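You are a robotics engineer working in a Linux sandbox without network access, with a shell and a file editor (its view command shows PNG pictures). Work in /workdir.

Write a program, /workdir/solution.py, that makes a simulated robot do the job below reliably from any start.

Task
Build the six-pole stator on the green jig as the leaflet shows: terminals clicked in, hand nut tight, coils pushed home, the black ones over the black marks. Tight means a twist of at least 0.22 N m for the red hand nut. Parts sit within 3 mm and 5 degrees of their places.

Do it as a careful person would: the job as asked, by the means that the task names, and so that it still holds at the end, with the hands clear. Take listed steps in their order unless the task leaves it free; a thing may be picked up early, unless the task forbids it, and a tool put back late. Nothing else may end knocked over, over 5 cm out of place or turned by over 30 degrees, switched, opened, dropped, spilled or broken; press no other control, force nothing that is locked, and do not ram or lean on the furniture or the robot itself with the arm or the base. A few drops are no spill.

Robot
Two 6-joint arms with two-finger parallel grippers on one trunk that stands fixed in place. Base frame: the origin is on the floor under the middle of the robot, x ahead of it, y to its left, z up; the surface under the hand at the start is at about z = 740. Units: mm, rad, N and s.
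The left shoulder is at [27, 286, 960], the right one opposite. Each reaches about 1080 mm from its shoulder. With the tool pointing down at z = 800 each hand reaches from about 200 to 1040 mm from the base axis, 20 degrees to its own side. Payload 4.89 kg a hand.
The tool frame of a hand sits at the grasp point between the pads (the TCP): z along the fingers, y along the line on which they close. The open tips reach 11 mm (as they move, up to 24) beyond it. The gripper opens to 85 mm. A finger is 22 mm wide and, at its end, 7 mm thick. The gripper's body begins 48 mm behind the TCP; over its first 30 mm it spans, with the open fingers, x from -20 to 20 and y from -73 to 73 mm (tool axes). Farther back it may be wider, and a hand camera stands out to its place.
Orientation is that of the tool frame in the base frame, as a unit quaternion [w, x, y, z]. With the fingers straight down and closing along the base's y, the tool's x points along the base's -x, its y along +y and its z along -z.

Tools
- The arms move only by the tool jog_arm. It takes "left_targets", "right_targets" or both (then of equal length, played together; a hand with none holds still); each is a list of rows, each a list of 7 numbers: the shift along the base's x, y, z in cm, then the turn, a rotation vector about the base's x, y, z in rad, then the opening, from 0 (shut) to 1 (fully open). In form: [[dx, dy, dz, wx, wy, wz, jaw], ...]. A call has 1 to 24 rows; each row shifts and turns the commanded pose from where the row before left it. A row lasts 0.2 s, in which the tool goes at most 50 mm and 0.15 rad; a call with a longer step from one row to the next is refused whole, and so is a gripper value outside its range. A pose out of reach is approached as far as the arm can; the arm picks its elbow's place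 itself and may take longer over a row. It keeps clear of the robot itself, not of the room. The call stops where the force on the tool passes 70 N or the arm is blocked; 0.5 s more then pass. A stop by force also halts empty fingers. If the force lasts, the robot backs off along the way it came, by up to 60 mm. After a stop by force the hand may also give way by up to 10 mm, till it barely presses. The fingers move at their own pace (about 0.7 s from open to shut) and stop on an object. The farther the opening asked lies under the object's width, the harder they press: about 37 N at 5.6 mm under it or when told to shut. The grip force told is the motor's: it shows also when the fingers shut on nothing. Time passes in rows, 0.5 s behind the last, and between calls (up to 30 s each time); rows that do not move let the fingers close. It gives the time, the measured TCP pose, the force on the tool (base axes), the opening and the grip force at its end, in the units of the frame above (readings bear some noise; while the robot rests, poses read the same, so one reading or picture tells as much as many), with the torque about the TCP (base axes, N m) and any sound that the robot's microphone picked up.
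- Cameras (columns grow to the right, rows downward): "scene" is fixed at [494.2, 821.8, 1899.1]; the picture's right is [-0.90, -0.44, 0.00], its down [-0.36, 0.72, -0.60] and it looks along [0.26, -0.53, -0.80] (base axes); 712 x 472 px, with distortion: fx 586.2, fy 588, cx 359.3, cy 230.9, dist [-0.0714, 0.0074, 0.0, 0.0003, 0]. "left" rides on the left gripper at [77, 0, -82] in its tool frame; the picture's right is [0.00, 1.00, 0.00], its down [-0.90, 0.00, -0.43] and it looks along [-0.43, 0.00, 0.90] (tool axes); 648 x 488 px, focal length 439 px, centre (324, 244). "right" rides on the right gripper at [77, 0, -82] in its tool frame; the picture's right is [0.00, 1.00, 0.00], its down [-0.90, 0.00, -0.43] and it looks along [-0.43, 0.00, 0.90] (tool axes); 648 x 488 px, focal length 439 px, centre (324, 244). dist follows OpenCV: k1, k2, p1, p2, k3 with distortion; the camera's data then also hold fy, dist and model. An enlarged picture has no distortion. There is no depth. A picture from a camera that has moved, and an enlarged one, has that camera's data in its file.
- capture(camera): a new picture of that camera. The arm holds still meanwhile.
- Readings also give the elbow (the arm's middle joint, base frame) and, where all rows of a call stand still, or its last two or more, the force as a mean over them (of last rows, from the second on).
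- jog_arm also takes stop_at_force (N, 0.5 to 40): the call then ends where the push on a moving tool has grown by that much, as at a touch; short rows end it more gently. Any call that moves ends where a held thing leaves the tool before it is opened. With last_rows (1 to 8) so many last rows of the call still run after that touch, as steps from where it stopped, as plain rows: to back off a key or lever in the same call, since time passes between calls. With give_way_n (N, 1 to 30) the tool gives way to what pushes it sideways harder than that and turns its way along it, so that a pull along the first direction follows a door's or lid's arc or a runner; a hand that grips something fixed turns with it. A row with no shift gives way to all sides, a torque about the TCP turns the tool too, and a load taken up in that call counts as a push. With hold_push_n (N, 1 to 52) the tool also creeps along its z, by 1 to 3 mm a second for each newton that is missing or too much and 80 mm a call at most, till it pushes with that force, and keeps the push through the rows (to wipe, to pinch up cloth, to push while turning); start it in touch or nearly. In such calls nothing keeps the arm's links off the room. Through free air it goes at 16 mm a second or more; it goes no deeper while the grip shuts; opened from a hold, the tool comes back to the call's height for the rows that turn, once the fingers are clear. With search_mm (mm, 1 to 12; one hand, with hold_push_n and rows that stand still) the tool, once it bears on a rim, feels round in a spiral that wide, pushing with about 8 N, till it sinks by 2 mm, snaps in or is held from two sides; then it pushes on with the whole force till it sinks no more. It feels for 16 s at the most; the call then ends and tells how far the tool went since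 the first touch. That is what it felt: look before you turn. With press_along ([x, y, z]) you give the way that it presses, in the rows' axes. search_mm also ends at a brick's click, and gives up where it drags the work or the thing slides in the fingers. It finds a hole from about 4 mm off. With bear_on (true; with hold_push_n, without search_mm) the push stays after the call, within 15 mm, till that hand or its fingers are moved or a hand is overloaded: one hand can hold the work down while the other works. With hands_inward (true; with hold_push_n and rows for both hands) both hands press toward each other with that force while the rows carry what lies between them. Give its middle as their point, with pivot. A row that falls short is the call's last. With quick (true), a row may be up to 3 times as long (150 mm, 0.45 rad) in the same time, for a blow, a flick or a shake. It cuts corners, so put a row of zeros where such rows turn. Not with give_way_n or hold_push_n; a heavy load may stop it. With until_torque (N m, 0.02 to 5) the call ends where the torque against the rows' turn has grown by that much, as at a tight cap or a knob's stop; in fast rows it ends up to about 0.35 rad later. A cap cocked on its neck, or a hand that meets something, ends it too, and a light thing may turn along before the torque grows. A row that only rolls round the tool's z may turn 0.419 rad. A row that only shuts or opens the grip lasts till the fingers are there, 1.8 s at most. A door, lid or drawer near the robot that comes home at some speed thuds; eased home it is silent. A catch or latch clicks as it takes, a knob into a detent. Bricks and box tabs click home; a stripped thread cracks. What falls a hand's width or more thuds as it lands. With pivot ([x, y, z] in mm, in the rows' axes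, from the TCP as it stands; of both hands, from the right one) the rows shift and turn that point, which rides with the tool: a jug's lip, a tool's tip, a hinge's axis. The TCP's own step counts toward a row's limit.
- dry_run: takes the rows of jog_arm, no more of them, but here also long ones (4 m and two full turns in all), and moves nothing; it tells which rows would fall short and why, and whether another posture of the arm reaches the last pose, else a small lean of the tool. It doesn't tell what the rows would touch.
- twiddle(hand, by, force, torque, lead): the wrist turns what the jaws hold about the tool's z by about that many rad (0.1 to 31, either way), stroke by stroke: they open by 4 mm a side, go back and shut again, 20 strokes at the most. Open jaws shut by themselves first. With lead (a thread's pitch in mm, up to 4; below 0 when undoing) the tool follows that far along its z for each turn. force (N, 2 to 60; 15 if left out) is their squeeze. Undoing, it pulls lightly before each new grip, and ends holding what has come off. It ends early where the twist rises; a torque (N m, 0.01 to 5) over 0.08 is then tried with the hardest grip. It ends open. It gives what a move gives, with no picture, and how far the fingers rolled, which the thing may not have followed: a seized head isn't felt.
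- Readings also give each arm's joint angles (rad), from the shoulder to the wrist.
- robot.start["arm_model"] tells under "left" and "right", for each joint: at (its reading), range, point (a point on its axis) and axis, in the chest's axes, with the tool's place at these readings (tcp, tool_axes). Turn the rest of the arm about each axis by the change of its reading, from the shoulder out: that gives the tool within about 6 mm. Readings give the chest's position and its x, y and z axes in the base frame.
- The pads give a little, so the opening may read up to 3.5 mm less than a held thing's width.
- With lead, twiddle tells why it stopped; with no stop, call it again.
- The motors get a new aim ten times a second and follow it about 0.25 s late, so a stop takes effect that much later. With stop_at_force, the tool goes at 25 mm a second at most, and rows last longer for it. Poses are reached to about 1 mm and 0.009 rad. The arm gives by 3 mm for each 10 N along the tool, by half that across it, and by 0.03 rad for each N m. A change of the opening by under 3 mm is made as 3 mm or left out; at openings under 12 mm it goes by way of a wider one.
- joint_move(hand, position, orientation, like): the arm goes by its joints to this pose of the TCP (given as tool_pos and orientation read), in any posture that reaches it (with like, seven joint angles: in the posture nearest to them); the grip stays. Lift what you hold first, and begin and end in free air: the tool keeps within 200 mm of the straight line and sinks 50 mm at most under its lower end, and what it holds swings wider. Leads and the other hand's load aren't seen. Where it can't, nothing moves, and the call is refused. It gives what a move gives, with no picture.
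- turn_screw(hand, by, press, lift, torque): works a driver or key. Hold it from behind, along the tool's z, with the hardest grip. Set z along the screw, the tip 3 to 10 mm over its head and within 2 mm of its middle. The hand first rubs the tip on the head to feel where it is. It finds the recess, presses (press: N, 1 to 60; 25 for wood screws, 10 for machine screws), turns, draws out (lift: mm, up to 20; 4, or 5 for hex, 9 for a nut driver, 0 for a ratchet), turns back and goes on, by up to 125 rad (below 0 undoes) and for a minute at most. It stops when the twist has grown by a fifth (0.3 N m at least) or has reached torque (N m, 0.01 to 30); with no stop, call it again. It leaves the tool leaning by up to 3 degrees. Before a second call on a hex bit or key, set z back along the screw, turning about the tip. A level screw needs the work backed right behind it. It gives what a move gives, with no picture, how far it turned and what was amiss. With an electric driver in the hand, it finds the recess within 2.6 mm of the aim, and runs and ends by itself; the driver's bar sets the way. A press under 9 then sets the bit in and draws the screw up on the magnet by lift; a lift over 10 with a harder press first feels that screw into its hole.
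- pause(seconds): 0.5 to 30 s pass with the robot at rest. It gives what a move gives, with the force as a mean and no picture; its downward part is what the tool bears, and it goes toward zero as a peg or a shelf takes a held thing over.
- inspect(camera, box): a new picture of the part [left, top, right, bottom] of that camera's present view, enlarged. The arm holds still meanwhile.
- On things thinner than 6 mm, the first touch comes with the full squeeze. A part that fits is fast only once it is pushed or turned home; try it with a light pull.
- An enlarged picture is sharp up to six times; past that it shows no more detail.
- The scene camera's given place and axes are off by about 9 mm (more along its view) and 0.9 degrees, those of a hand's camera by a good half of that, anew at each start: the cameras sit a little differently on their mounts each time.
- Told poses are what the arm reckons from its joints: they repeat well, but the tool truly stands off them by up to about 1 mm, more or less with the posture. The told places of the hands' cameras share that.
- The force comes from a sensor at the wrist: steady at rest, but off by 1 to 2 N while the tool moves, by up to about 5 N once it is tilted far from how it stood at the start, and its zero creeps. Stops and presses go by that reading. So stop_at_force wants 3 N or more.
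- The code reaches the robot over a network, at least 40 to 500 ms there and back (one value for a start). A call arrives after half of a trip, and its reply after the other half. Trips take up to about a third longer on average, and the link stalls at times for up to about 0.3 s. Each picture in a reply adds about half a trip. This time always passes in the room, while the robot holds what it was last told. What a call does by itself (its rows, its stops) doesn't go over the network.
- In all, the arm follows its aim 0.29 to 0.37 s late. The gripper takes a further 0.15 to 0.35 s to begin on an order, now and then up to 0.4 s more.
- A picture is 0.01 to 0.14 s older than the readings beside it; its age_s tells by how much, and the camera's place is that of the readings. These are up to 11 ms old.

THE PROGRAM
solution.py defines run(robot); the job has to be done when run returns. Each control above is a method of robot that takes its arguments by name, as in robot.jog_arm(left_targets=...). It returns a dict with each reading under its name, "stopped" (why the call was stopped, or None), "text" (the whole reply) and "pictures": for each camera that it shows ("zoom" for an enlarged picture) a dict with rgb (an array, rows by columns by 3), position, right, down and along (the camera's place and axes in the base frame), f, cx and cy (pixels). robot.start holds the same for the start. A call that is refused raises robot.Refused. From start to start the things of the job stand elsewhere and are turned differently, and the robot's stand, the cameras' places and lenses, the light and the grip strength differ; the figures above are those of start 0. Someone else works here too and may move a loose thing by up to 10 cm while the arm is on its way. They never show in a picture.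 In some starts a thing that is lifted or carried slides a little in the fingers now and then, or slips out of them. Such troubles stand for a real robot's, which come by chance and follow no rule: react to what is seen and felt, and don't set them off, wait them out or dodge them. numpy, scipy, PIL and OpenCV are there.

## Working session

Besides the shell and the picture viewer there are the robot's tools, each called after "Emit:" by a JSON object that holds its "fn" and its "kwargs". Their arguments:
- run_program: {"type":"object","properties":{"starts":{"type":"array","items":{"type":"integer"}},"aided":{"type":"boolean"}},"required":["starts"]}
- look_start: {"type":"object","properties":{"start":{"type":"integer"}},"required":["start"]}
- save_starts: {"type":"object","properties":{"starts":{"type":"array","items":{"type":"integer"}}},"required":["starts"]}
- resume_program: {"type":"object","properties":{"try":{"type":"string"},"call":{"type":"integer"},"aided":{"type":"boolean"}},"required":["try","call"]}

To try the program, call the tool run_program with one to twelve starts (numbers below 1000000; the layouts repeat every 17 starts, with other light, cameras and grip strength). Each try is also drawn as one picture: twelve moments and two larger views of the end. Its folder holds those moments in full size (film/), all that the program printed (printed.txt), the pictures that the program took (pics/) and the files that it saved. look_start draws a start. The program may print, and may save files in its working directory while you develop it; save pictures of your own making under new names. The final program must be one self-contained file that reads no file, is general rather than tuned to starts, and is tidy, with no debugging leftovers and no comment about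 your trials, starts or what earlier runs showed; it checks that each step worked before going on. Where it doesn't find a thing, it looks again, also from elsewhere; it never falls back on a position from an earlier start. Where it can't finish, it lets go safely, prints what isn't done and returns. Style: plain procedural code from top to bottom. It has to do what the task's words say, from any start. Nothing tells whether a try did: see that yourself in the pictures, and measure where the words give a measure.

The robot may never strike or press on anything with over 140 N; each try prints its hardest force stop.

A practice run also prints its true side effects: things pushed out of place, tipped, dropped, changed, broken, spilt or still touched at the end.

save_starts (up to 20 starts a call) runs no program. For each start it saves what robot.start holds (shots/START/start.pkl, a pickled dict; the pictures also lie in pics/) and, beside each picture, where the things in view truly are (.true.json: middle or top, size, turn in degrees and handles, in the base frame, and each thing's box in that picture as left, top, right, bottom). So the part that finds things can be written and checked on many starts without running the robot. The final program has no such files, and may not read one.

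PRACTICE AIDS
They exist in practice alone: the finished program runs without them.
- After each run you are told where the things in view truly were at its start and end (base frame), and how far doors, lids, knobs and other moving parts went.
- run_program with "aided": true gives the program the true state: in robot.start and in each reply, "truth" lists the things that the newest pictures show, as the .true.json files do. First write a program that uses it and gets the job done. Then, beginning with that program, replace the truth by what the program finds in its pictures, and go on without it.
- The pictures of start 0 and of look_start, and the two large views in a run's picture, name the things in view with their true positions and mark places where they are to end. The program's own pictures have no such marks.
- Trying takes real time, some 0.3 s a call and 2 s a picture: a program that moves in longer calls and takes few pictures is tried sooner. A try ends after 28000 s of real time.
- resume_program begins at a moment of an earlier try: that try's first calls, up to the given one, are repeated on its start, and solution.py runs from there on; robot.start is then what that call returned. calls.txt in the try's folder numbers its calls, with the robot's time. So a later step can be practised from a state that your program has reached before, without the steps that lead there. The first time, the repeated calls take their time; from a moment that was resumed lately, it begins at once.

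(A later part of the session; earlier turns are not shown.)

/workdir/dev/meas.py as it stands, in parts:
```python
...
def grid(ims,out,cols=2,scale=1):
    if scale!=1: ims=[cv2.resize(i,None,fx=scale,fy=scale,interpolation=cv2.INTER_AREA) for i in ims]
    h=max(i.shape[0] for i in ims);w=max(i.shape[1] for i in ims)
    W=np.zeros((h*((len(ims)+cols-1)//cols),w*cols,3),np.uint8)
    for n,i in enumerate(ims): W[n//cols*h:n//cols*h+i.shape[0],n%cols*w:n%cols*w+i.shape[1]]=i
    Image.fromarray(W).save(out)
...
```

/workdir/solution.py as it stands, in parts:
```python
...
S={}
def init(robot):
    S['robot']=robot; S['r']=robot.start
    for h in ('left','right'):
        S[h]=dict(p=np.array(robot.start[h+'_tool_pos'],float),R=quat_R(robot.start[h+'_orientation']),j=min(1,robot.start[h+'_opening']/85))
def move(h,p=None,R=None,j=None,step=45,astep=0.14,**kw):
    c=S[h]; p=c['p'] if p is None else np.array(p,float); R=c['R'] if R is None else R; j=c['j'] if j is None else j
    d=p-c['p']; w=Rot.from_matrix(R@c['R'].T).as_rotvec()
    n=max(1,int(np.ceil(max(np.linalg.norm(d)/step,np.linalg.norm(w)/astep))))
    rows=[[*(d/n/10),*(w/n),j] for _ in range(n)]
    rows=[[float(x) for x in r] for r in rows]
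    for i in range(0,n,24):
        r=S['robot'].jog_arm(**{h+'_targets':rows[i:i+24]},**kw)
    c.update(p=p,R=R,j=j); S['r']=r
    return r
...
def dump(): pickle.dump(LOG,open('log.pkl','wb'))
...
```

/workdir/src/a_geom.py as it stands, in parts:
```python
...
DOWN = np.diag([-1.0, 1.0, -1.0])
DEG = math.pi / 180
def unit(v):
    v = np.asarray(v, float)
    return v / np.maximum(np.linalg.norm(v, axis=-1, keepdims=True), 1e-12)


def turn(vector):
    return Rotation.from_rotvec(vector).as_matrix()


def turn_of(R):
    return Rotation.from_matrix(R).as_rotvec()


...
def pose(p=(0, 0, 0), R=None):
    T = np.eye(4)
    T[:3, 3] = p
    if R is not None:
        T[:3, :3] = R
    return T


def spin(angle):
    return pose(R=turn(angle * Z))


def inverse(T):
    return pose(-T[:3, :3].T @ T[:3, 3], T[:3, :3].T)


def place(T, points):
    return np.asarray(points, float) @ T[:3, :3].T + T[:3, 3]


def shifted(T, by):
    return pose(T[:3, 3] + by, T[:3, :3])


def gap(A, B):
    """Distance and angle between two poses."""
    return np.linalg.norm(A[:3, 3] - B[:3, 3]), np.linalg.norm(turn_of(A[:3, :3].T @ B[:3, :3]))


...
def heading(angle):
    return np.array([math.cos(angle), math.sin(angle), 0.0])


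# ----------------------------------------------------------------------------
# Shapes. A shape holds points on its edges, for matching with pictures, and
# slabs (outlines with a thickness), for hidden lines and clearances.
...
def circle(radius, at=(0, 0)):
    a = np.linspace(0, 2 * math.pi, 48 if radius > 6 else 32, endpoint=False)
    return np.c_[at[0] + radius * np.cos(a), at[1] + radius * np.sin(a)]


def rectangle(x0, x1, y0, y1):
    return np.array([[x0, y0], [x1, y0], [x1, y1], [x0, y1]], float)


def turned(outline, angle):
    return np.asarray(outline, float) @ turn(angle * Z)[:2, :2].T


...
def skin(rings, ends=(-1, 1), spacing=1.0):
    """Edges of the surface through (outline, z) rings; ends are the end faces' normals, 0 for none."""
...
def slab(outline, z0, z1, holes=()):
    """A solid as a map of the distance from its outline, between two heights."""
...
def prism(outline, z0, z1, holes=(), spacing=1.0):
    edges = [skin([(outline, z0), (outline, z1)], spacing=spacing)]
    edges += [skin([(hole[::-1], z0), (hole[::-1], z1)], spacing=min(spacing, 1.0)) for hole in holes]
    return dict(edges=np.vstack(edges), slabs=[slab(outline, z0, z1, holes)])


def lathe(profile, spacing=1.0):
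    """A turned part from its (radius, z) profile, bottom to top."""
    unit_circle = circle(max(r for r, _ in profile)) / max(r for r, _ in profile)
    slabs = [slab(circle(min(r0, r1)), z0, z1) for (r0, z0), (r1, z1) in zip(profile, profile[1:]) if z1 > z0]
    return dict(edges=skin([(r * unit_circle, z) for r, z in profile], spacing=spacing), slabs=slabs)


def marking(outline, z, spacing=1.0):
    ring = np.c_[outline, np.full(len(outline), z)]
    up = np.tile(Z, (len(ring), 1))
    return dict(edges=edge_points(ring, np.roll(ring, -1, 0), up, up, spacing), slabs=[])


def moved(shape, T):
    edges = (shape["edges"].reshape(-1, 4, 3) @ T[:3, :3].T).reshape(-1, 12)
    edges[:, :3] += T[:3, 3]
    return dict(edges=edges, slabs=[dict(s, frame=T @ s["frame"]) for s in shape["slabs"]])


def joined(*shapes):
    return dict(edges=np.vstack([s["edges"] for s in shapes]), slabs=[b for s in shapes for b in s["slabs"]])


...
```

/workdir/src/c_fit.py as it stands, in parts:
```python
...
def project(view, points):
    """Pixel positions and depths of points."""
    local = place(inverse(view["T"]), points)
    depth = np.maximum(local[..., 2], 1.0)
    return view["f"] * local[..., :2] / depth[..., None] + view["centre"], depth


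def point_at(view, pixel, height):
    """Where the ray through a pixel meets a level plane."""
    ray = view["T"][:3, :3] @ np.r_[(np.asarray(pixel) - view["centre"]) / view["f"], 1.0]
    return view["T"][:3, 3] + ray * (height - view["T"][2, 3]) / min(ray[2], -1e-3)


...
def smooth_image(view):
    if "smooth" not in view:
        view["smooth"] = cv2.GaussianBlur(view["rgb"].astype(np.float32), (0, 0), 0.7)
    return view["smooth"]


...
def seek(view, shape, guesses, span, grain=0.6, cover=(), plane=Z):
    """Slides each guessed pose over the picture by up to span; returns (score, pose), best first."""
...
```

View /tmp/a.png

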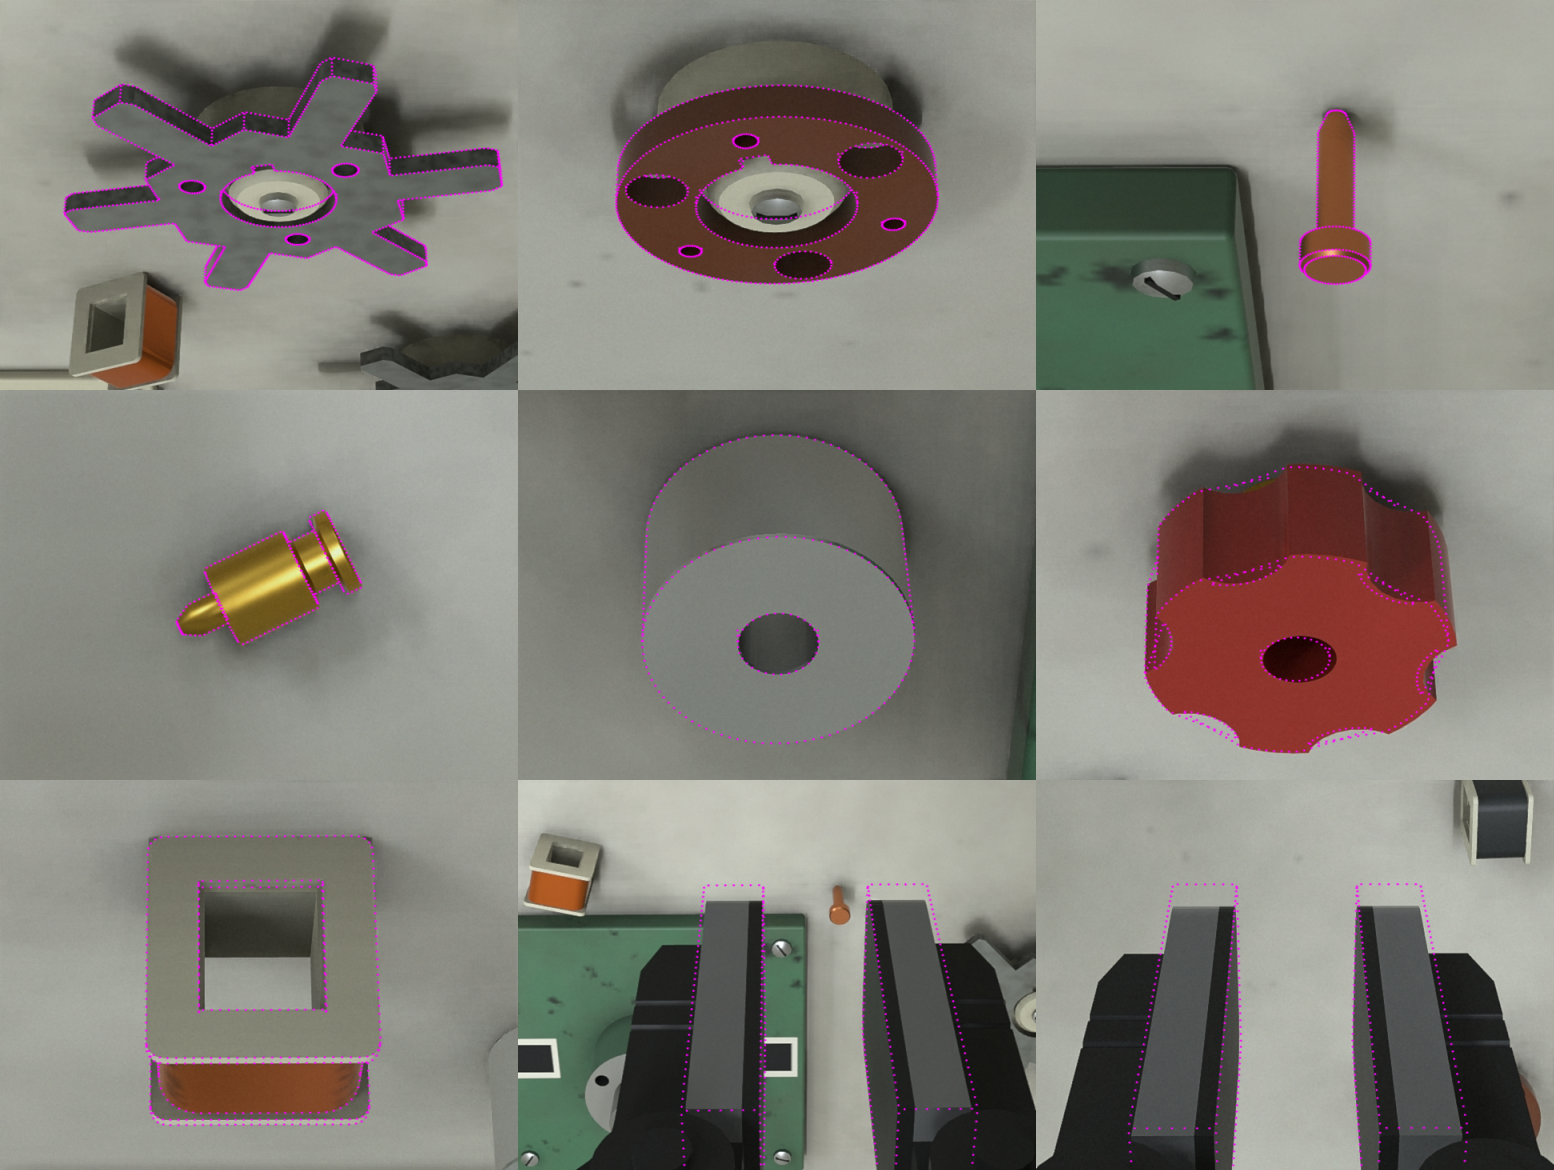

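```bash
cd /workdir && cat > src/b_parts.py <<'E'


# ----------------------------------------------------------------------------
# The parts, the jig and the gripper. In the jig's frame the origin lies on the
# seat of the first pack, the black marks along x and the key along -y.
# ----------------------------------------------------------------------------

PACK_HEIGHT, PLATE_HEIGHT, COLLAR_HEIGHT, NUT_HEIGHT = 4.6, 6.0, 20.0, 20.0
STACK_TOP = 3 * PACK_HEIGHT
PLATE_TOP = STACK_TOP + PLATE_HEIGHT
COLLAR_TOP = PLATE_TOP + COLLAR_HEIGHT
JIG_HEIGHT, JIG_BASE, MANDREL_TOP, STUD_TOP = 40.0, -28.0, 19.7, 53.6
RIVET_HOLES = [21.2 * heading(a * DEG) for a in (90, 210, 330)]
TERMINAL_HOLES = [21.3 * heading(a * DEG) for a in (30, 150, 270)]


def keyed_bore():
    a = np.linspace(-80 * DEG, 260 * DEG, 46)
    return np.vstack([13.9 * np.c_[np.cos(a), np.sin(a)], [[-2.45, -16.7], [2.45, -16.7]]])


def rounded(half_width, half_height, radius):
    return np.array([[sx * (half_width - radius) + radius * math.cos(a), sy * (half_height - radius) + radius * math.sin(a)]
                     for k, (sx, sy) in enumerate([(1, 1), (-1, 1), (-1, -1), (1, -1)])
                     for a in (np.linspace(0, 90, 5) + 90 * k) * DEG])


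def sixfold(sector):
    return np.vstack([turned(sector, k * 60 * DEG) for k in range(6)])


def pack_shape():
    pole = [[28, -6], [50.5, -6], [53, -4.5], [53, 4.5], [50.5, 6], [28, 6], [28, 16.17]]
    return prism(sixfold(pole), 0, PACK_HEIGHT, [keyed_bore()] + [circle(3.0, at) for at in RIVET_HOLES])


def plate_shape():
    holes = [keyed_bore()] + [circle(5.2, at) for at in RIVET_HOLES] + [circle(2.0, at) for at in TERMINAL_HOLES]
    return prism(circle(27.5), 0, PLATE_HEIGHT, holes, 0.7)


def nut_shape(radius=18.0, flute_at=21.5, flute=6.5):
    lobe = 30 * DEG - math.acos((radius ** 2 + flute_at ** 2 - flute ** 2) / (2 * radius * flute_at))
    half = math.acos((flute ** 2 + flute_at ** 2 - radius ** 2) / (2 * flute * flute_at))
    sector = [radius * heading(a) for a in np.linspace(-lobe, lobe, 5)]
    sector += [flute_at * heading(30 * DEG) - flute * heading(30 * DEG + a) for a in np.linspace(half, -half, 9)[1:-1]]
    return joined(prism(sixfold(np.array(sector)[:, :2]), 6, NUT_HEIGHT, [circle(4.1)], 0.7),
                  prism(circle(10.0), 0, 6, [circle(4.1)], 0.7))


def coil_shape():
    """The window runs along x; the flanges' long sides stand along z."""
    flange, winding, window = rounded(13.45, 14.5, 2.0), rounded(12.4, 13.6, 4.7), [rectangle(-7.35, 7.35, -8.45, 8.45)]
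    core = dict(edges=skin([(winding, -8.4), (winding, 8.4)], (1, -1), 0.7), slabs=[slab(winding, -8.4, 8.4)])
    return moved(joined(prism(flange, -10, -8.4, window, 0.7), prism(flange, 8.4, 10, window, 0.7), core),
                 pose(R=np.array([Y, Z, X]).T))


def jig_shape():
    marks = [marking(side * outline, JIG_BASE + 0.3) for side in (1, -1)
             for outline in (rectangle(43.77, 71.58, -12.12, 12.12), rectangle(46.7, 68.66, -8.4, 8.4))]
    holes = [marking(circle(3.2, at), 0) for at in RIVET_HOLES]
    base = dict(edges=np.zeros((0, 12)), slabs=[slab(rectangle(-75, 75, -75, 75), -JIG_HEIGHT, JIG_BASE)])
    return joined(base, *marks, *holes, lathe([(26.87, JIG_BASE + 0.3), (26.87, 0)]),
                  lathe([(13.6, 0), (13.6, 16.95), (11.2, MANDREL_TOP)]), prism(rectangle(-2, 2, -16.2, -13), 0, 15.4),
                  lathe([(3.95, MANDREL_TOP), (3.95, 51.6), (3.0, STUD_TOP)]))


JIG = jig_shape()
SHAPES = {
    "pack": pack_shape(),
    "rivet": lathe([(1.35, 0), (2.5, 3), (2.5, 20), (4.7, 20), (4.7, 23.4), (4.1, 24)], 0.4),
    "plate": plate_shape(),
    "terminal": lathe([(0.8, 0), (1.76, 1.8), (1.76, 5), (4.4, 5), (4.4, 14), (3, 14), (3, 17), (4.4, 17), (4.4, 19)], 0.4),
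    "collar": prism(circle(16.0), 0, COLLAR_HEIGHT, [circle(4.75)], 0.7),
    "nut": nut_shape(),
    "black coil": coil_shape(),
    "copper coil": coil_shape(),
}


def block(x0, x1, y0, y1, z0, z1, spacing):
    """A box as a slab and as points on its faces."""
    axes = [np.linspace(a, b, math.ceil((b - a) / spacing) + 1) for a, b in ((x0, x1), (y0, y1), (z0, z1))]
    points = np.stack(np.meshgrid(*axes), -1).reshape(-1, 3)
    on_face = np.any(np.isclose(points, (x0, y0, z0)) | np.isclose(points, (x1, y1, z1)), axis=1)
    return slab(rectangle(x0, x1, y0, y1), z0, z1), points[on_face]


FINGER = [block(-11, 11, 0, 7, -37.5, 0, 2.8), block(-7.5, 7.5, 7, 14, -42, -5, 3.5),
          block(-14, 14, 0, 27, -58, -38, 5), block(-20, 20, 0, 45, -90, -58, 7)]
HAND = [block(-20, 20, -60, 60, -78, -48, 7), block(-45, 45, -45, 45, -240, -78, 12),
        block(45, 98, -18, 18, -115, -68, 7)]


def tip_reach(opening):
    """How far the fingertips lie beyond the TCP at this opening."""
    return math.sqrt(57.15 ** 2 - (opening / 2 - 5.9) ** 2) - 32.9


def finger_frames(opening):
    return [spin(a) @ pose((0, opening / 2, tip_reach(opening))) for a in (0, math.pi)]


def finger_slabs(T, opening):
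    return [dict(piece, frame=T @ frame) for frame in finger_frames(opening) for piece, _ in FINGER]


def gripper_points(opening):
    return np.vstack([place(frame, points) for frame in finger_frames(opening) for _, points in FINGER]
                     + [points for _, points in HAND])
E
cat > src/d_arm.py <<'E'


# ----------------------------------------------------------------------------
# Moving the arms and taking pictures.
# ----------------------------------------------------------------------------

HANDS = ("left", "right")
FULL_OPENING = 85.0
CAMERA_MOUNT = pose((77, 0, -82), np.array([Y, unit([-0.9023, 0, -0.431]), unit([-0.431, 0, 0.9023])]).T)
ROLL_LIMIT = 2.9
TRAVEL_HEIGHT = 125.0

cell = {}   # the robot, its last reply, the table's height, the jig's pose and what lies about
arms = {}   # for each hand: its build, its commanded pose and opening, and its camera's corrections


def set_up(robot):
    cell.update(robot=robot, reply=robot.start, table=740.0, jig=None, parts=[], fixtures=[], built=[])
    for hand in HANDS:
        model = robot.start["arm_model"][hand]
        points, axes = np.array(model["point"]), np.array(model["axis"])
        arms[hand] = dict(
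            base=points[0] + robot.start["chest position"],
            span=sum(np.linalg.norm(np.cross(b - a, axes[1])) for a, b in (points[[1, 3]], points[[3, 4]])),
            offset=(points[6] - points[0]) @ axes[1], wrist=abs((points[6] - points[5]) @ axes[5]),
            length=abs((np.array(model["tcp"]) - points[5]) @ axes[6]),
            opening=FULL_OPENING, mount=np.eye(4), bias=np.zeros(3))
        arms[hand]["aim"] = tool_pose(hand)


def other(hand):
    return HANDS[1 - HANDS.index(hand)]


def tool_pose(hand):
    w, x, y, z = cell["reply"][hand + "_orientation"]
    return pose(cell["reply"][hand + "_tool_pos"] + arms[hand]["bias"], Rotation.from_quat([x, y, z, w]).as_matrix())


def opening_of(hand):
    return cell["reply"][hand + "_opening"]


def force_on(hand):
    return np.array(cell["reply"][hand + "_contact_force"])


def posture(hand, T):
    """How far the arm is stretched (1 is straight) and how far its wrist is rolled at this pose."""
    arm = arms[hand]
    wrist = T[:3, 3] - arm["length"] * T[:3, 2] - arm["base"]
    swing = math.atan2(wrist[1], wrist[0]) - math.asin(arm["offset"] / max(np.hypot(*wrist[:2]), abs(arm["offset"])))
    side = np.cross(Z, heading(swing))
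    ahead = unit(np.cross(T[:3, 2], side))
    stretch = np.linalg.norm(wrist - arm["wrist"] * ahead - arm["offset"] * side) / arm["span"]
    return stretch, math.atan2(ahead @ T[:3, 1], -ahead @ T[:3, 0])


def reachable(hand, T, most=0.985):
    stretch, roll = posture(hand, T)
    return 0.3 < stretch < most and abs(roll) < ROLL_LIMIT


def poses_between(hand, A, B, step):
    """Poses along the straight line, with the wrist rolling the way that its joint allows."""
    rolls = [posture(hand, T)[1] for T in (A, B)]
    first, last = [T[:3, :3] @ turn(-roll * Z) for T, roll in zip((A, B), rolls)]
    swing = turn_of(last @ first.T)
    count = max(1, math.ceil(gap(A, B)[0] / step), math.ceil((np.linalg.norm(swing) + abs(rolls[1] - rolls[0])) / 0.145))
    return [pose(A[:3, 3] + s * (B - A)[:3, 3], turn(s * swing) @ first @ turn((rolls[0] + s * (rolls[1] - rolls[0])) * Z))
            for s in np.arange(1, count + 1) / count]


def jog(hand, waypoints=(), opening=None, step=40.0, rest=1, **options):
    """Moves through the waypoints and rests for some rows. Returns why it was stopped, if it was."""
    arm = arms[hand]
    if opening is not None:
        arm["opening"] = min(FULL_OPENING, max(0.0, opening))
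    path = [arm["aim"]]
    for T in waypoints:
        path += poses_between(hand, path[-1], T, step)
    path += [path[-1]] * rest
    for first in range(0, len(path) - 1, 24):
        piece = path[first:first + 25]
        rows = [[*((B - A)[:3, 3] / 10).tolist(), *turn_of(B[:3, :3] @ A[:3, :3].T).tolist(), arm["opening"] / FULL_OPENING]
                for A, B in zip(piece, piece[1:])]
        cell["reply"] = cell["robot"].jog_arm(**{hand + "_targets": rows}, **options)
        distance, angle = gap(piece[-1], tool_pose(hand))
        lost = distance > 1.3 + 0.3 * np.linalg.norm(force_on(hand)) or angle > 0.02
        arm["aim"] = tool_pose(hand) if cell["reply"]["stopped"] or lost else piece[-1]
        if cell["reply"]["stopped"]:
            return cell["reply"]["stopped"]
    return None


def trim_aim(hand):
    """In free air, draws the reckoned command toward the measured pose."""
    aim, now = arms[hand]["aim"], tool_pose(hand)
    arms[hand]["aim"] = pose(aim[:3, 3] + 0.4 * (now - aim)[:3, 3],
                             turn(0.3 * turn_of(now[:3, :3] @ aim[:3, :3].T)) @ aim[:3, :3])


def lifted(T, height):
    """The pose, raised if need be until the fingertips are this far over the table."""
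    return shifted(T, max(0.0, cell["table"] + height - place(T, (0, 0, 24))[2]) * Z)


def travel(hand, T, opening=None, height=TRAVEL_HEIGHT):
    """Goes up, across and down to a pose in free air."""
    start = arms[hand]["aim"]
    stopped = jog(hand, [lifted(start, height), lifted(T, height), T], opening, rest=2)
    trim_aim(hand)
    return stopped


def park(hand):
    T = pose((470, math.copysign(480, arms[hand]["base"][1]), cell["table"] + 270), DOWN)
    if gap(arms[hand]["aim"], T)[0] > 30:
        travel(hand, T)


def camera_pose(hand, T):
    return T @ CAMERA_MOUNT @ arms[hand]["mount"]


def look(hand, point=None, radius=None):
    """A view from the hand's camera: whole, or enlarged to show this much about a point."""
    if point is None:
        picture = cell["robot"].capture(camera=hand)["pictures"][hand]
    else:
        whole = cell["robot"].start["pictures"][hand]
        size = np.array(whole["rgb"].shape[1::-1])
        now = dict(T=camera_pose(hand, tool_pose(hand)), f=whole["f"], centre=np.array([whole["cx"], whole["cy"]]))
        pixel, depth = project(now, point)
        half = size * np.clip(radius * whole["f"] / depth / size[1], 1 / 12, 0.49)
        middle = np.clip(pixel, half, size - half)
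        picture = cell["robot"].inspect(camera=hand, box=np.r_[middle - half, middle + half].tolist())["pictures"]["zoom"]
    axes = Rotation.from_matrix(np.array([picture["right"], picture["down"], picture["along"]]).T).as_matrix()
    tool = pose(picture["position"], axes) @ inverse(CAMERA_MOUNT)
    change = tool[:3, 3] - tool_pose(hand)[:3, 3]
    arms[hand]["bias"] = arms[hand]["bias"] + change
    arms[hand]["aim"] = shifted(arms[hand]["aim"], change)
    return dict(rgb=picture["rgb"], f=picture["f"], centre=np.array([picture["cx"], picture["cy"]]) - 0.5, hand=hand,
                tool=tool, T=camera_pose(hand, tool), fingers=finger_slabs(tool, opening_of(hand)))


def viewing_pose(hand, point, distance, roll=0.0, lean=0.0, swing=0.0):
    """A reachable pose that shows the point just above the picture's middle, leaning no more than it must."""
    toward = point - arms[hand]["base"]
    yaw = math.atan2(toward[1], toward[0]) + swing
    for tilt in np.arange(lean, 1.2, 0.1):
        R = turn(yaw * Z) @ turn(-tilt * Y) @ DOWN @ turn(roll * Z)
        T = pose(point - R @ place(CAMERA_MOUNT, distance * unit([0, -0.12, 1])), R)
        if reachable(hand, T, 0.97):
            return T
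    return None
E
cat > dev/e2.py <<'E'


import pickle
def run(robot):
    set_up(robot)
    log=dict(survey=[],cal=[],truth=[])
    park('right')
    for hand,ys in (('left',(380,60)),('right',(-280,))):
        park(other(hand))
        for k,y in enumerate(ys):
            for x in (520,740,960)[::1-2*k]:
                T=viewing_pose(hand,np.array([x,y,740.]),400)
                s=travel(hand,T)
                v=look(hand); v['fingers']=None; log['survey'].append(v)
                log['truth']+=robot.capture(camera=hand).get('truth',[]) if 0 else []
                if s: print(s)
    pickle.dump(log,open('log.pkl','wb'))
E
cat src/a_geom.py src/b_parts.py src/c_fit.py src/d_arm.py dev/e2.py > solution.py; time python3 -c "import solution"
```

```text
real	0m4.027s
user	0m2.288s
sys	0m0.622s
```

Emit:
{"fn": "run_program", "kwargs": {"starts": [0,6]}}

```text
start 0: the program ran to its end; ended at 36 s after 20 calls; force stops 0; side effects: none; picture: runs/006_start0/film.png
truly, at the start (base frame, mm): lamination pack middle [790.0, 285.0, 756.0], turned -78.0 degrees; lamination pack middle [820.0, 430.0, 756.0], turned -110.0 degrees; lamination pack middle [940.0, 345.0, 756.0], turned -82.0 degrees; copper rivet middle [923.0, 127.0, 752.0], turned 12.0 degrees; copper rivet middle [985.0, 36.0, 752.0], turned 134.0 degrees; copper rivet middle [732.0, 189.0, 752.0], turned 177.0 degrees; copper coil middle [795.0, -59.0, 754.0], turned -180.0 degrees; copper coil middle [715.0, 68.0, 754.0], turned 167.0 degrees; black coil middle [718.0, -260.0, 754.0], turned -88.0 degrees; copper coil middle [884.0, 235.0, 754.0], turned -149.0 degrees; copper coil middle [807.0, -168.0, 754.0], turned 84.0 degrees; black coil middle [1032.0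, -149.0, 754.0], turned 109.0 degrees; terminal plate middle [855.0, -260.0, 757.0], turned -75.0 degrees; clamp collar middle [847.0, -7.0, 750.0], turned 55.0 degrees; brass terminal middle [705.0, -144.0, 744.0], turned -64.0 degrees; brass terminal middle [799.0, -121.0, 744.0], turned 44.0 degrees
truly, at the end (base frame, mm): lamination pack middle [790.0, 285.0, 756.0], turned -78.0 degrees; lamination pack middle [820.0, 430.0, 756.0], turned -110.0 degrees; lamination pack middle [940.0, 345.0, 756.0], turned -82.0 degrees; copper rivet middle [985.0, 36.0, 752.0], turned 134.0 degrees; copper rivet middle [732.0, 189.0, 752.0], turned 177.0 degrees; copper coil middle [795.0, -59.0, 754.0], turned -180.0 degrees; copper coil middle [715.0, 68.0, 754.0], turned 167.0 degrees; black coil middle [718.0, -260.0, 754.0], turned -88.0 degrees; copper coil middle [884.0, 235.0, 754.0], turned -149.0 degrees; copper coil middle [807.0, -168.0, 754.0], turned 84.0 degrees; black coil middle [1032.0, -149.0, 754.0], turned 109.0 degrees; terminal plate middle [855.0, -260.0, 757.0], turned -75.0 degrees; clamp collar middle [847.0, -7.0, 750.0], turned 55.0 degrees; brass terminal middle [705.0, -144.0, 744.0], turned -64.0 degrees; brass terminal middle [799.0, -121.0, 744.0], turned 44.0 degrees; brass terminal middle [936.0, 50.0, 744.0], turned 0.0 degrees

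start 6: the program ran to its end; ended at 38 s after 20 calls; force stops 0; side effects: none; picture: runs/006_start6/film.png
truly, at the start (base frame, mm): lamination pack middle [740.0, 185.0, 756.0], turned -78.0 degrees; lamination pack middle [770.0, 330.0, 756.0], turned -110.0 degrees; lamination pack middle [890.0, 245.0, 756.0], turned -82.0 degrees; copper rivet middle [702.0, -211.0, 752.0], turned 39.0 degrees; copper rivet middle [844.0, 106.0, 752.0], turned 48.0 degrees; copper rivet middle [932.0, 163.0, 752.0], turned -130.0 degrees; copper coil middle [877.0, -349.0, 754.0], turned -117.0 degrees; copper coil middle [977.0, -246.0, 754.0], turned 74.0 degrees; black coil middle [695.0, -335.0, 754.0], turned -147.0 degrees; copper coil middle [568.0, 61.0, 754.0], turned 139.0 degrees; copper coil middle [915.0, -9.0, 754.0], turned -173.0 degrees; black coil middle [904.0, -71.0, 754.0], turned 100.0 degrees; terminal plate middle [805.0, -360.0, 757.0], turned -75.0 degrees; clamp collar middle [788.0, -129.0, 750.0], turned -78.0 degrees; brass terminal middle [984.0, -332.0, 744.0], turned -172.0 degrees; brass terminal middle [877.0, 4.0, 744.0], turned 64.0 degrees
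truly, at the end (base frame, mm): lamination pack middle [740.0, 185.0, 756.0], turned -78.0 degrees; lamination pack middle [890.0, 245.0, 756.0], turned -82.0 degrees; copper rivet middle [702.0, -211.0, 752.0], turned 39.0 degrees; copper rivet middle [932.0, 163.0, 752.0], turned -130.0 degrees; copper coil middle [877.0, -349.0, 754.0], turned -117.0 degrees; copper coil middle [977.0, -246.0, 754.0], turned 74.0 degrees; black coil middle [695.0, -335.0, 754.0], turned -147.0 degrees; copper coil middle [568.0, 61.0, 754.0], turned 139.0 degrees; copper coil middle [915.0, -9.0, 754.0], turned -173.0 degrees; black coil middle [904.0, -71.0, 754.0], turned 100.0 degrees; terminal plate middle [805.0, -360.0, 757.0], turned -75.0 degrees; clamp collar middle [788.0, -129.0, 750.0], turned -78.0 degrees; brass terminal middle [984.0, -332.0, 744.0], turned -172.0 degrees; brass terminal middle [877.0, 4.0, 744.0], turned 64.0 degrees; brass terminal middle [858.0, -95.0, 746.0], turned -30.0 degrees; red hand nut middle [1044.0, -322.0, 750.0], turned 172.0 degrees
```

```bash
cd /workdir/dev; python3 - <<'E'
from meas import *
L=pickle.load(open('/workdir/runs/006_start6/log.pkl','rb'))
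grid([v['rgb'] for v in L['survey']],'/tmp/a.png',3,.8)
E
```

```text
(no output)
```

View /tmp/a.png

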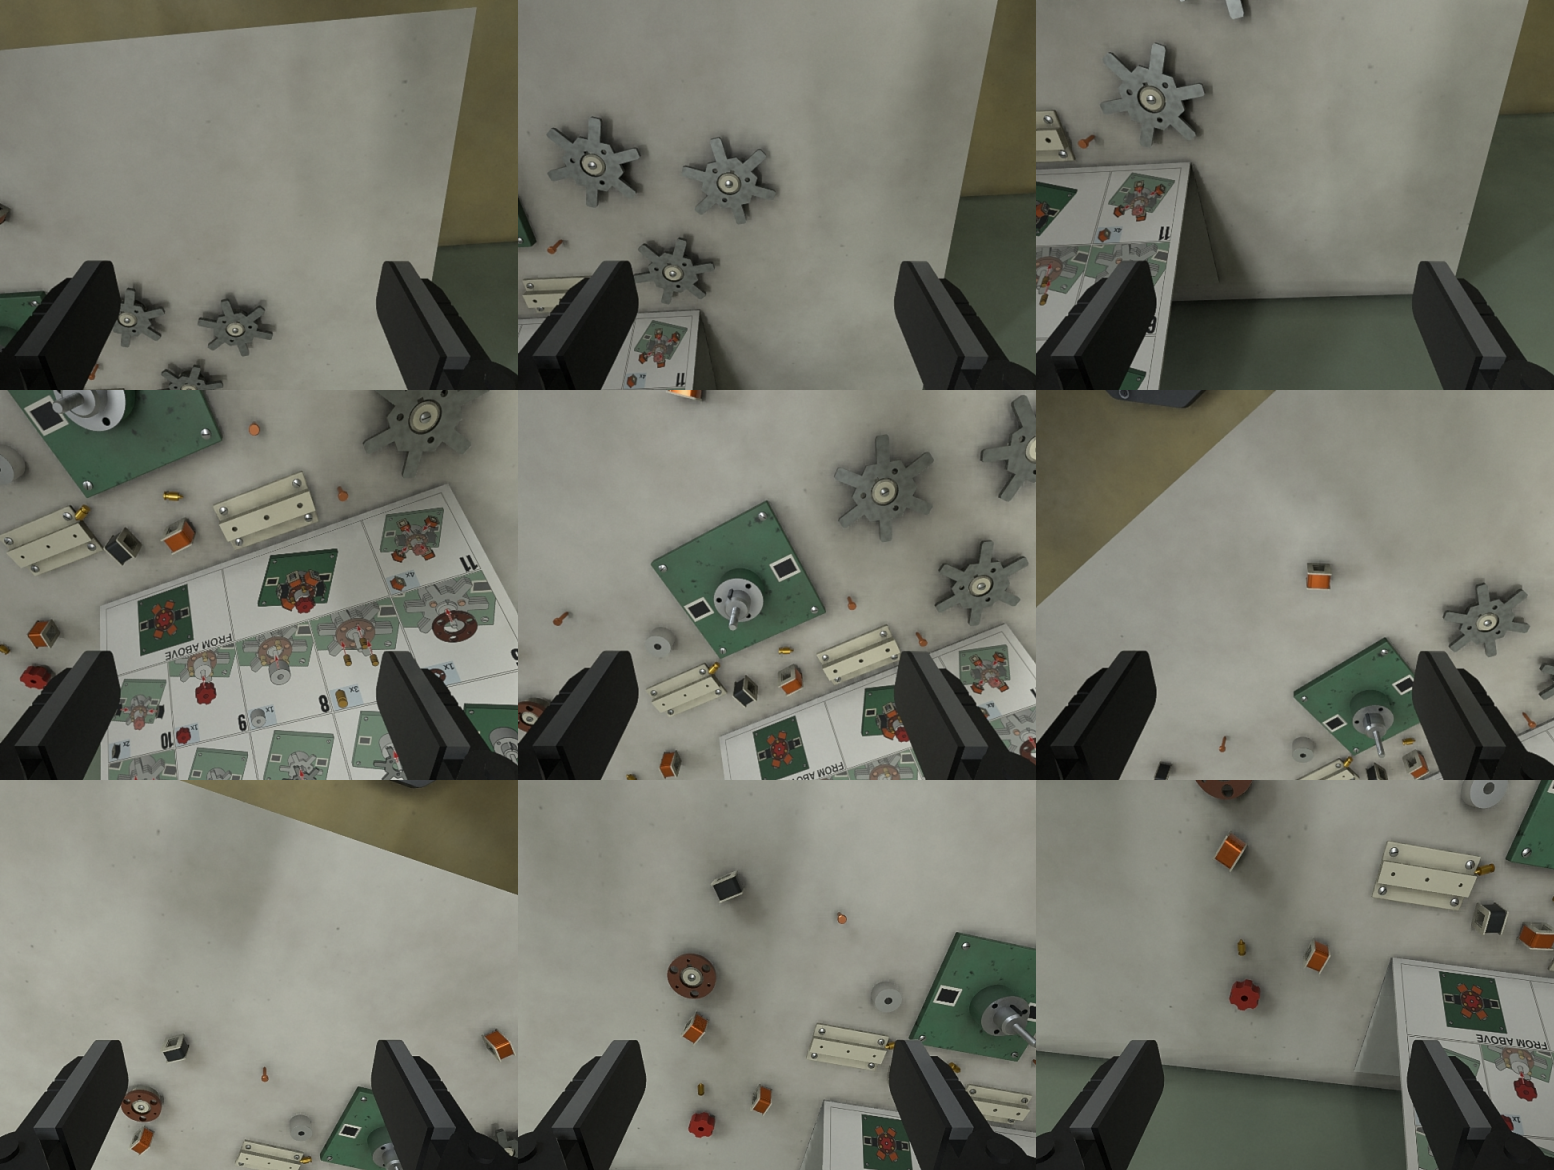

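```bash
cd /workdir && python3 - <<'E'
s=open('src/d_arm.py').read()
s=s.replace('mount=np.eye(4), bias=np.zeros(3))','mount=np.eye(4), shift=np.zeros(3), bias=np.zeros(3))')
s=s.replace('tool = pose(picture["position"], axes) @ inverse(CAMERA_MOUNT)','tool = pose(picture["position"] + arms[hand]["shift"], axes) @ inverse(CAMERA_MOUNT)')
open('src/d_arm.py','w').write(s)
E
cat > src/e_survey.py <<'E'


# ----------------------------------------------------------------------------
# Finding the jig, and by it how the hand cameras truly sit.
# ----------------------------------------------------------------------------

def overview(rows=(520, 740, 960), columns=(380, 60, -280), distance=400):
    """Views that cover the table."""
    views = []
    for k, y in enumerate(columns):
        hand = HANDS[y < 0]
        park(other(hand))
        for x in rows[::-1 if k % 2 else 1]:
            T = viewing_pose(hand, np.array([x, y, cell["table"]]), distance)
            if T is not None:
                travel(hand, T, FULL_OPENING)
                views.append(look(hand))
    return views


def table_relative(view):
    """The picture's colours as multiples of the table's."""
    if "relative" not in view:
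        image = smooth_image(view) + 1
        sample = image[::4, ::4].reshape(-1, 3)
        sample = sample[(sample.min(1) > 0.62 * sample.max(1)) & (sample.sum(1) >= np.median(sample.sum(1)))]
        view["relative"] = image / (np.median(sample, 0) if len(sample) > 50 else 150.0).astype(np.float32)
    return view["relative"]


def blobs(view, mask, height):
    """Place, on a level plane, and seen area in square mm of each patch of the mask."""
    _, _, sizes, middles = cv2.connectedComponentsWithStats(mask.astype(np.uint8))
    found = []
    for size, middle in zip(sizes[1:, cv2.CC_STAT_AREA], middles[1:]):
        point = point_at(view, middle, height)
        if size >= 8 and np.linalg.norm(point - view["T"][:3, 3]) < 620:
            found.append((point, size * (project(view, point)[1] / view["f"]) ** 2))
    return found


def find_jig(views):
    """The pose of the jig, from the view that shows it best, or None."""
    best = (0.6, None)
    for view in views:
        red, green, blue = table_relative(view).transpose(2, 0, 1)
        for point, area in blobs(view, (green > 1.25 * red) & (green > 1.08 * blue), cell["table"] + 12):
            if 11000 < area < 28000:
                seat = np.r_[point[:2], cell["table"] + JIG_HEIGHT]
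                results = seek(view, JIG, [pose(seat) @ spin(a * DEG) for a in range(0, 360, 4)], 35, 1.2)
                for _, T in results[:4]:
                    T, share = fit([view], JIG, T, (15, 15, 15, 0.02, 0.02, 0.1), (4, 3, 2, 1.2, 0.8))
                    best = max(best, (share, T), key=lambda result: result[0])
    return best[1]


def calibrate(hand, jig):
    """Looks at the jig from several sides and works out where the camera sits. Returns the jig's pose or None."""
    park(other(hand))
    seen = []
    middle = place(jig, (0, 0, -5))
    for roll, lean, swing in ((0, -0.3, 0), (-1.2, 0, 0), (-2.2, 0.3, 0), (0, 0.6, 0.5), (0, 0.6, -0.5), (1.2, 0, 0), (2.2, 0.3, 0)):
        T = viewing_pose(hand, middle, 260, roll, lean, swing)
        if T is None or place(T, (0, 0, 11))[2] < cell["table"] + TRAVEL_HEIGHT:
            continue
        travel(hand, T, FULL_OPENING)
        view = look(hand, middle, 80)
        for _, T in seek(view, JIG, [jig @ spin(a * DEG) for a in (-3, 0, 3)], 25)[:1]:
            T, share = fit([view], JIG, T, (15, 15, 15, 0.03, 0.03, 0.05), (3, 2, 1.2, 0.7, 0.4, 0.3))
            if share > 0.6:
                seen.append((view["tool"], inverse(view["T"]) @ T))
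    if len(seen) < 4:
        return None

    def unpack(x):
        return pose(x[:3], turn(x[3:6])), jig @ pose(x[6:9], turn(x[9:12]))

    def misses(x):
        mount, T = unpack(x)
        errors = [inverse(T) @ tool @ CAMERA_MOUNT @ mount @ in_camera for tool, in_camera in seen]
        return np.concatenate([np.r_[E[:3, 3], 150 * turn_of(E[:3, :3])] / 0.2 for E in errors] + [x[:3] / 6, x[3:6] / 0.01])

    solved = least_squares(misses, np.zeros(12), loss="soft_l1")
    arms[hand]["mount"], T = unpack(solved.x)
    print(f"{hand} camera: {len(seen)} views agree to {0.2 * solved.fun.std():.2f} mm")
    return T
E
cat > dev/e2.py <<'E'


import pickle
def run(robot):
    set_up(robot)
    log=dict(survey=[],cal=[],truth=[],close=[])
    for name in ('capture','inspect'):
        def wrapped(f=getattr(robot,name),**k):
            r=f(**k); log['truth']+=r.get('truth',[]); return r
        setattr(robot,name,wrapped)
    views=overview()
    jig=find_jig(views)
    Jr=calibrate('right',jig); Jl=calibrate('left',jig)
    for h,J in(('left',Jl),('right',Jr)): print(h,J[:3,3].round(2),(turn_of(J[:3,:3])/DEG).round(2),arms[h]['mount'][:3,3].round(1))
    for v in views: log['survey'].append({k:v[k] for k in('rgb','f','centre','hand','tool')})
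    log.update(Jl=Jl,Jr=Jr,mount={h:arms[h]['mount'] for h in HANDS})
    pickle.dump(log,open('log.pkl','wb'))
E
cat > dev/mk.sh <<'E'
#!/bin/bash
cd /workdir; cat src/[a-y]_*.py "$@" > solution.py; python3 -c "import solution"
E
chmod +x dev/mk.sh; dev/mk.sh dev/e2.py; python3 - <<'E'
import pickle,time,solution as S
for s in (0,6):
    L=pickle.load(open(f'/workdir/runs/006_start{s}/log.pkl','rb'))
    S.cell['table']=740
    for v in L['survey']: v['fingers']=S.finger_slabs(v['tool'],85)
    t=time.time(); T=S.find_jig(L['survey']); print(T.round(2),time.time()-t)
E
```

```text
[[ 0.0000e+00  1.0000e+00  1.0000e-02  8.2518e+02]
 [-1.0000e+00  0.0000e+00  0.0000e+00  1.0521e+02]
 [ 0.0000e+00 -1.0000e-02  1.0000e+00  7.7041e+02]
 [ 0.0000e+00  0.0000e+00  0.0000e+00  1.0000e+00]] 6.30120587348938
[[ -0.     1.     0.   765.64]
 [ -1.    -0.    -0.    -2.77]
 [ -0.    -0.     1.   782.04]
 [  0.     0.     0.     1.  ]] 9.680222511291504
```

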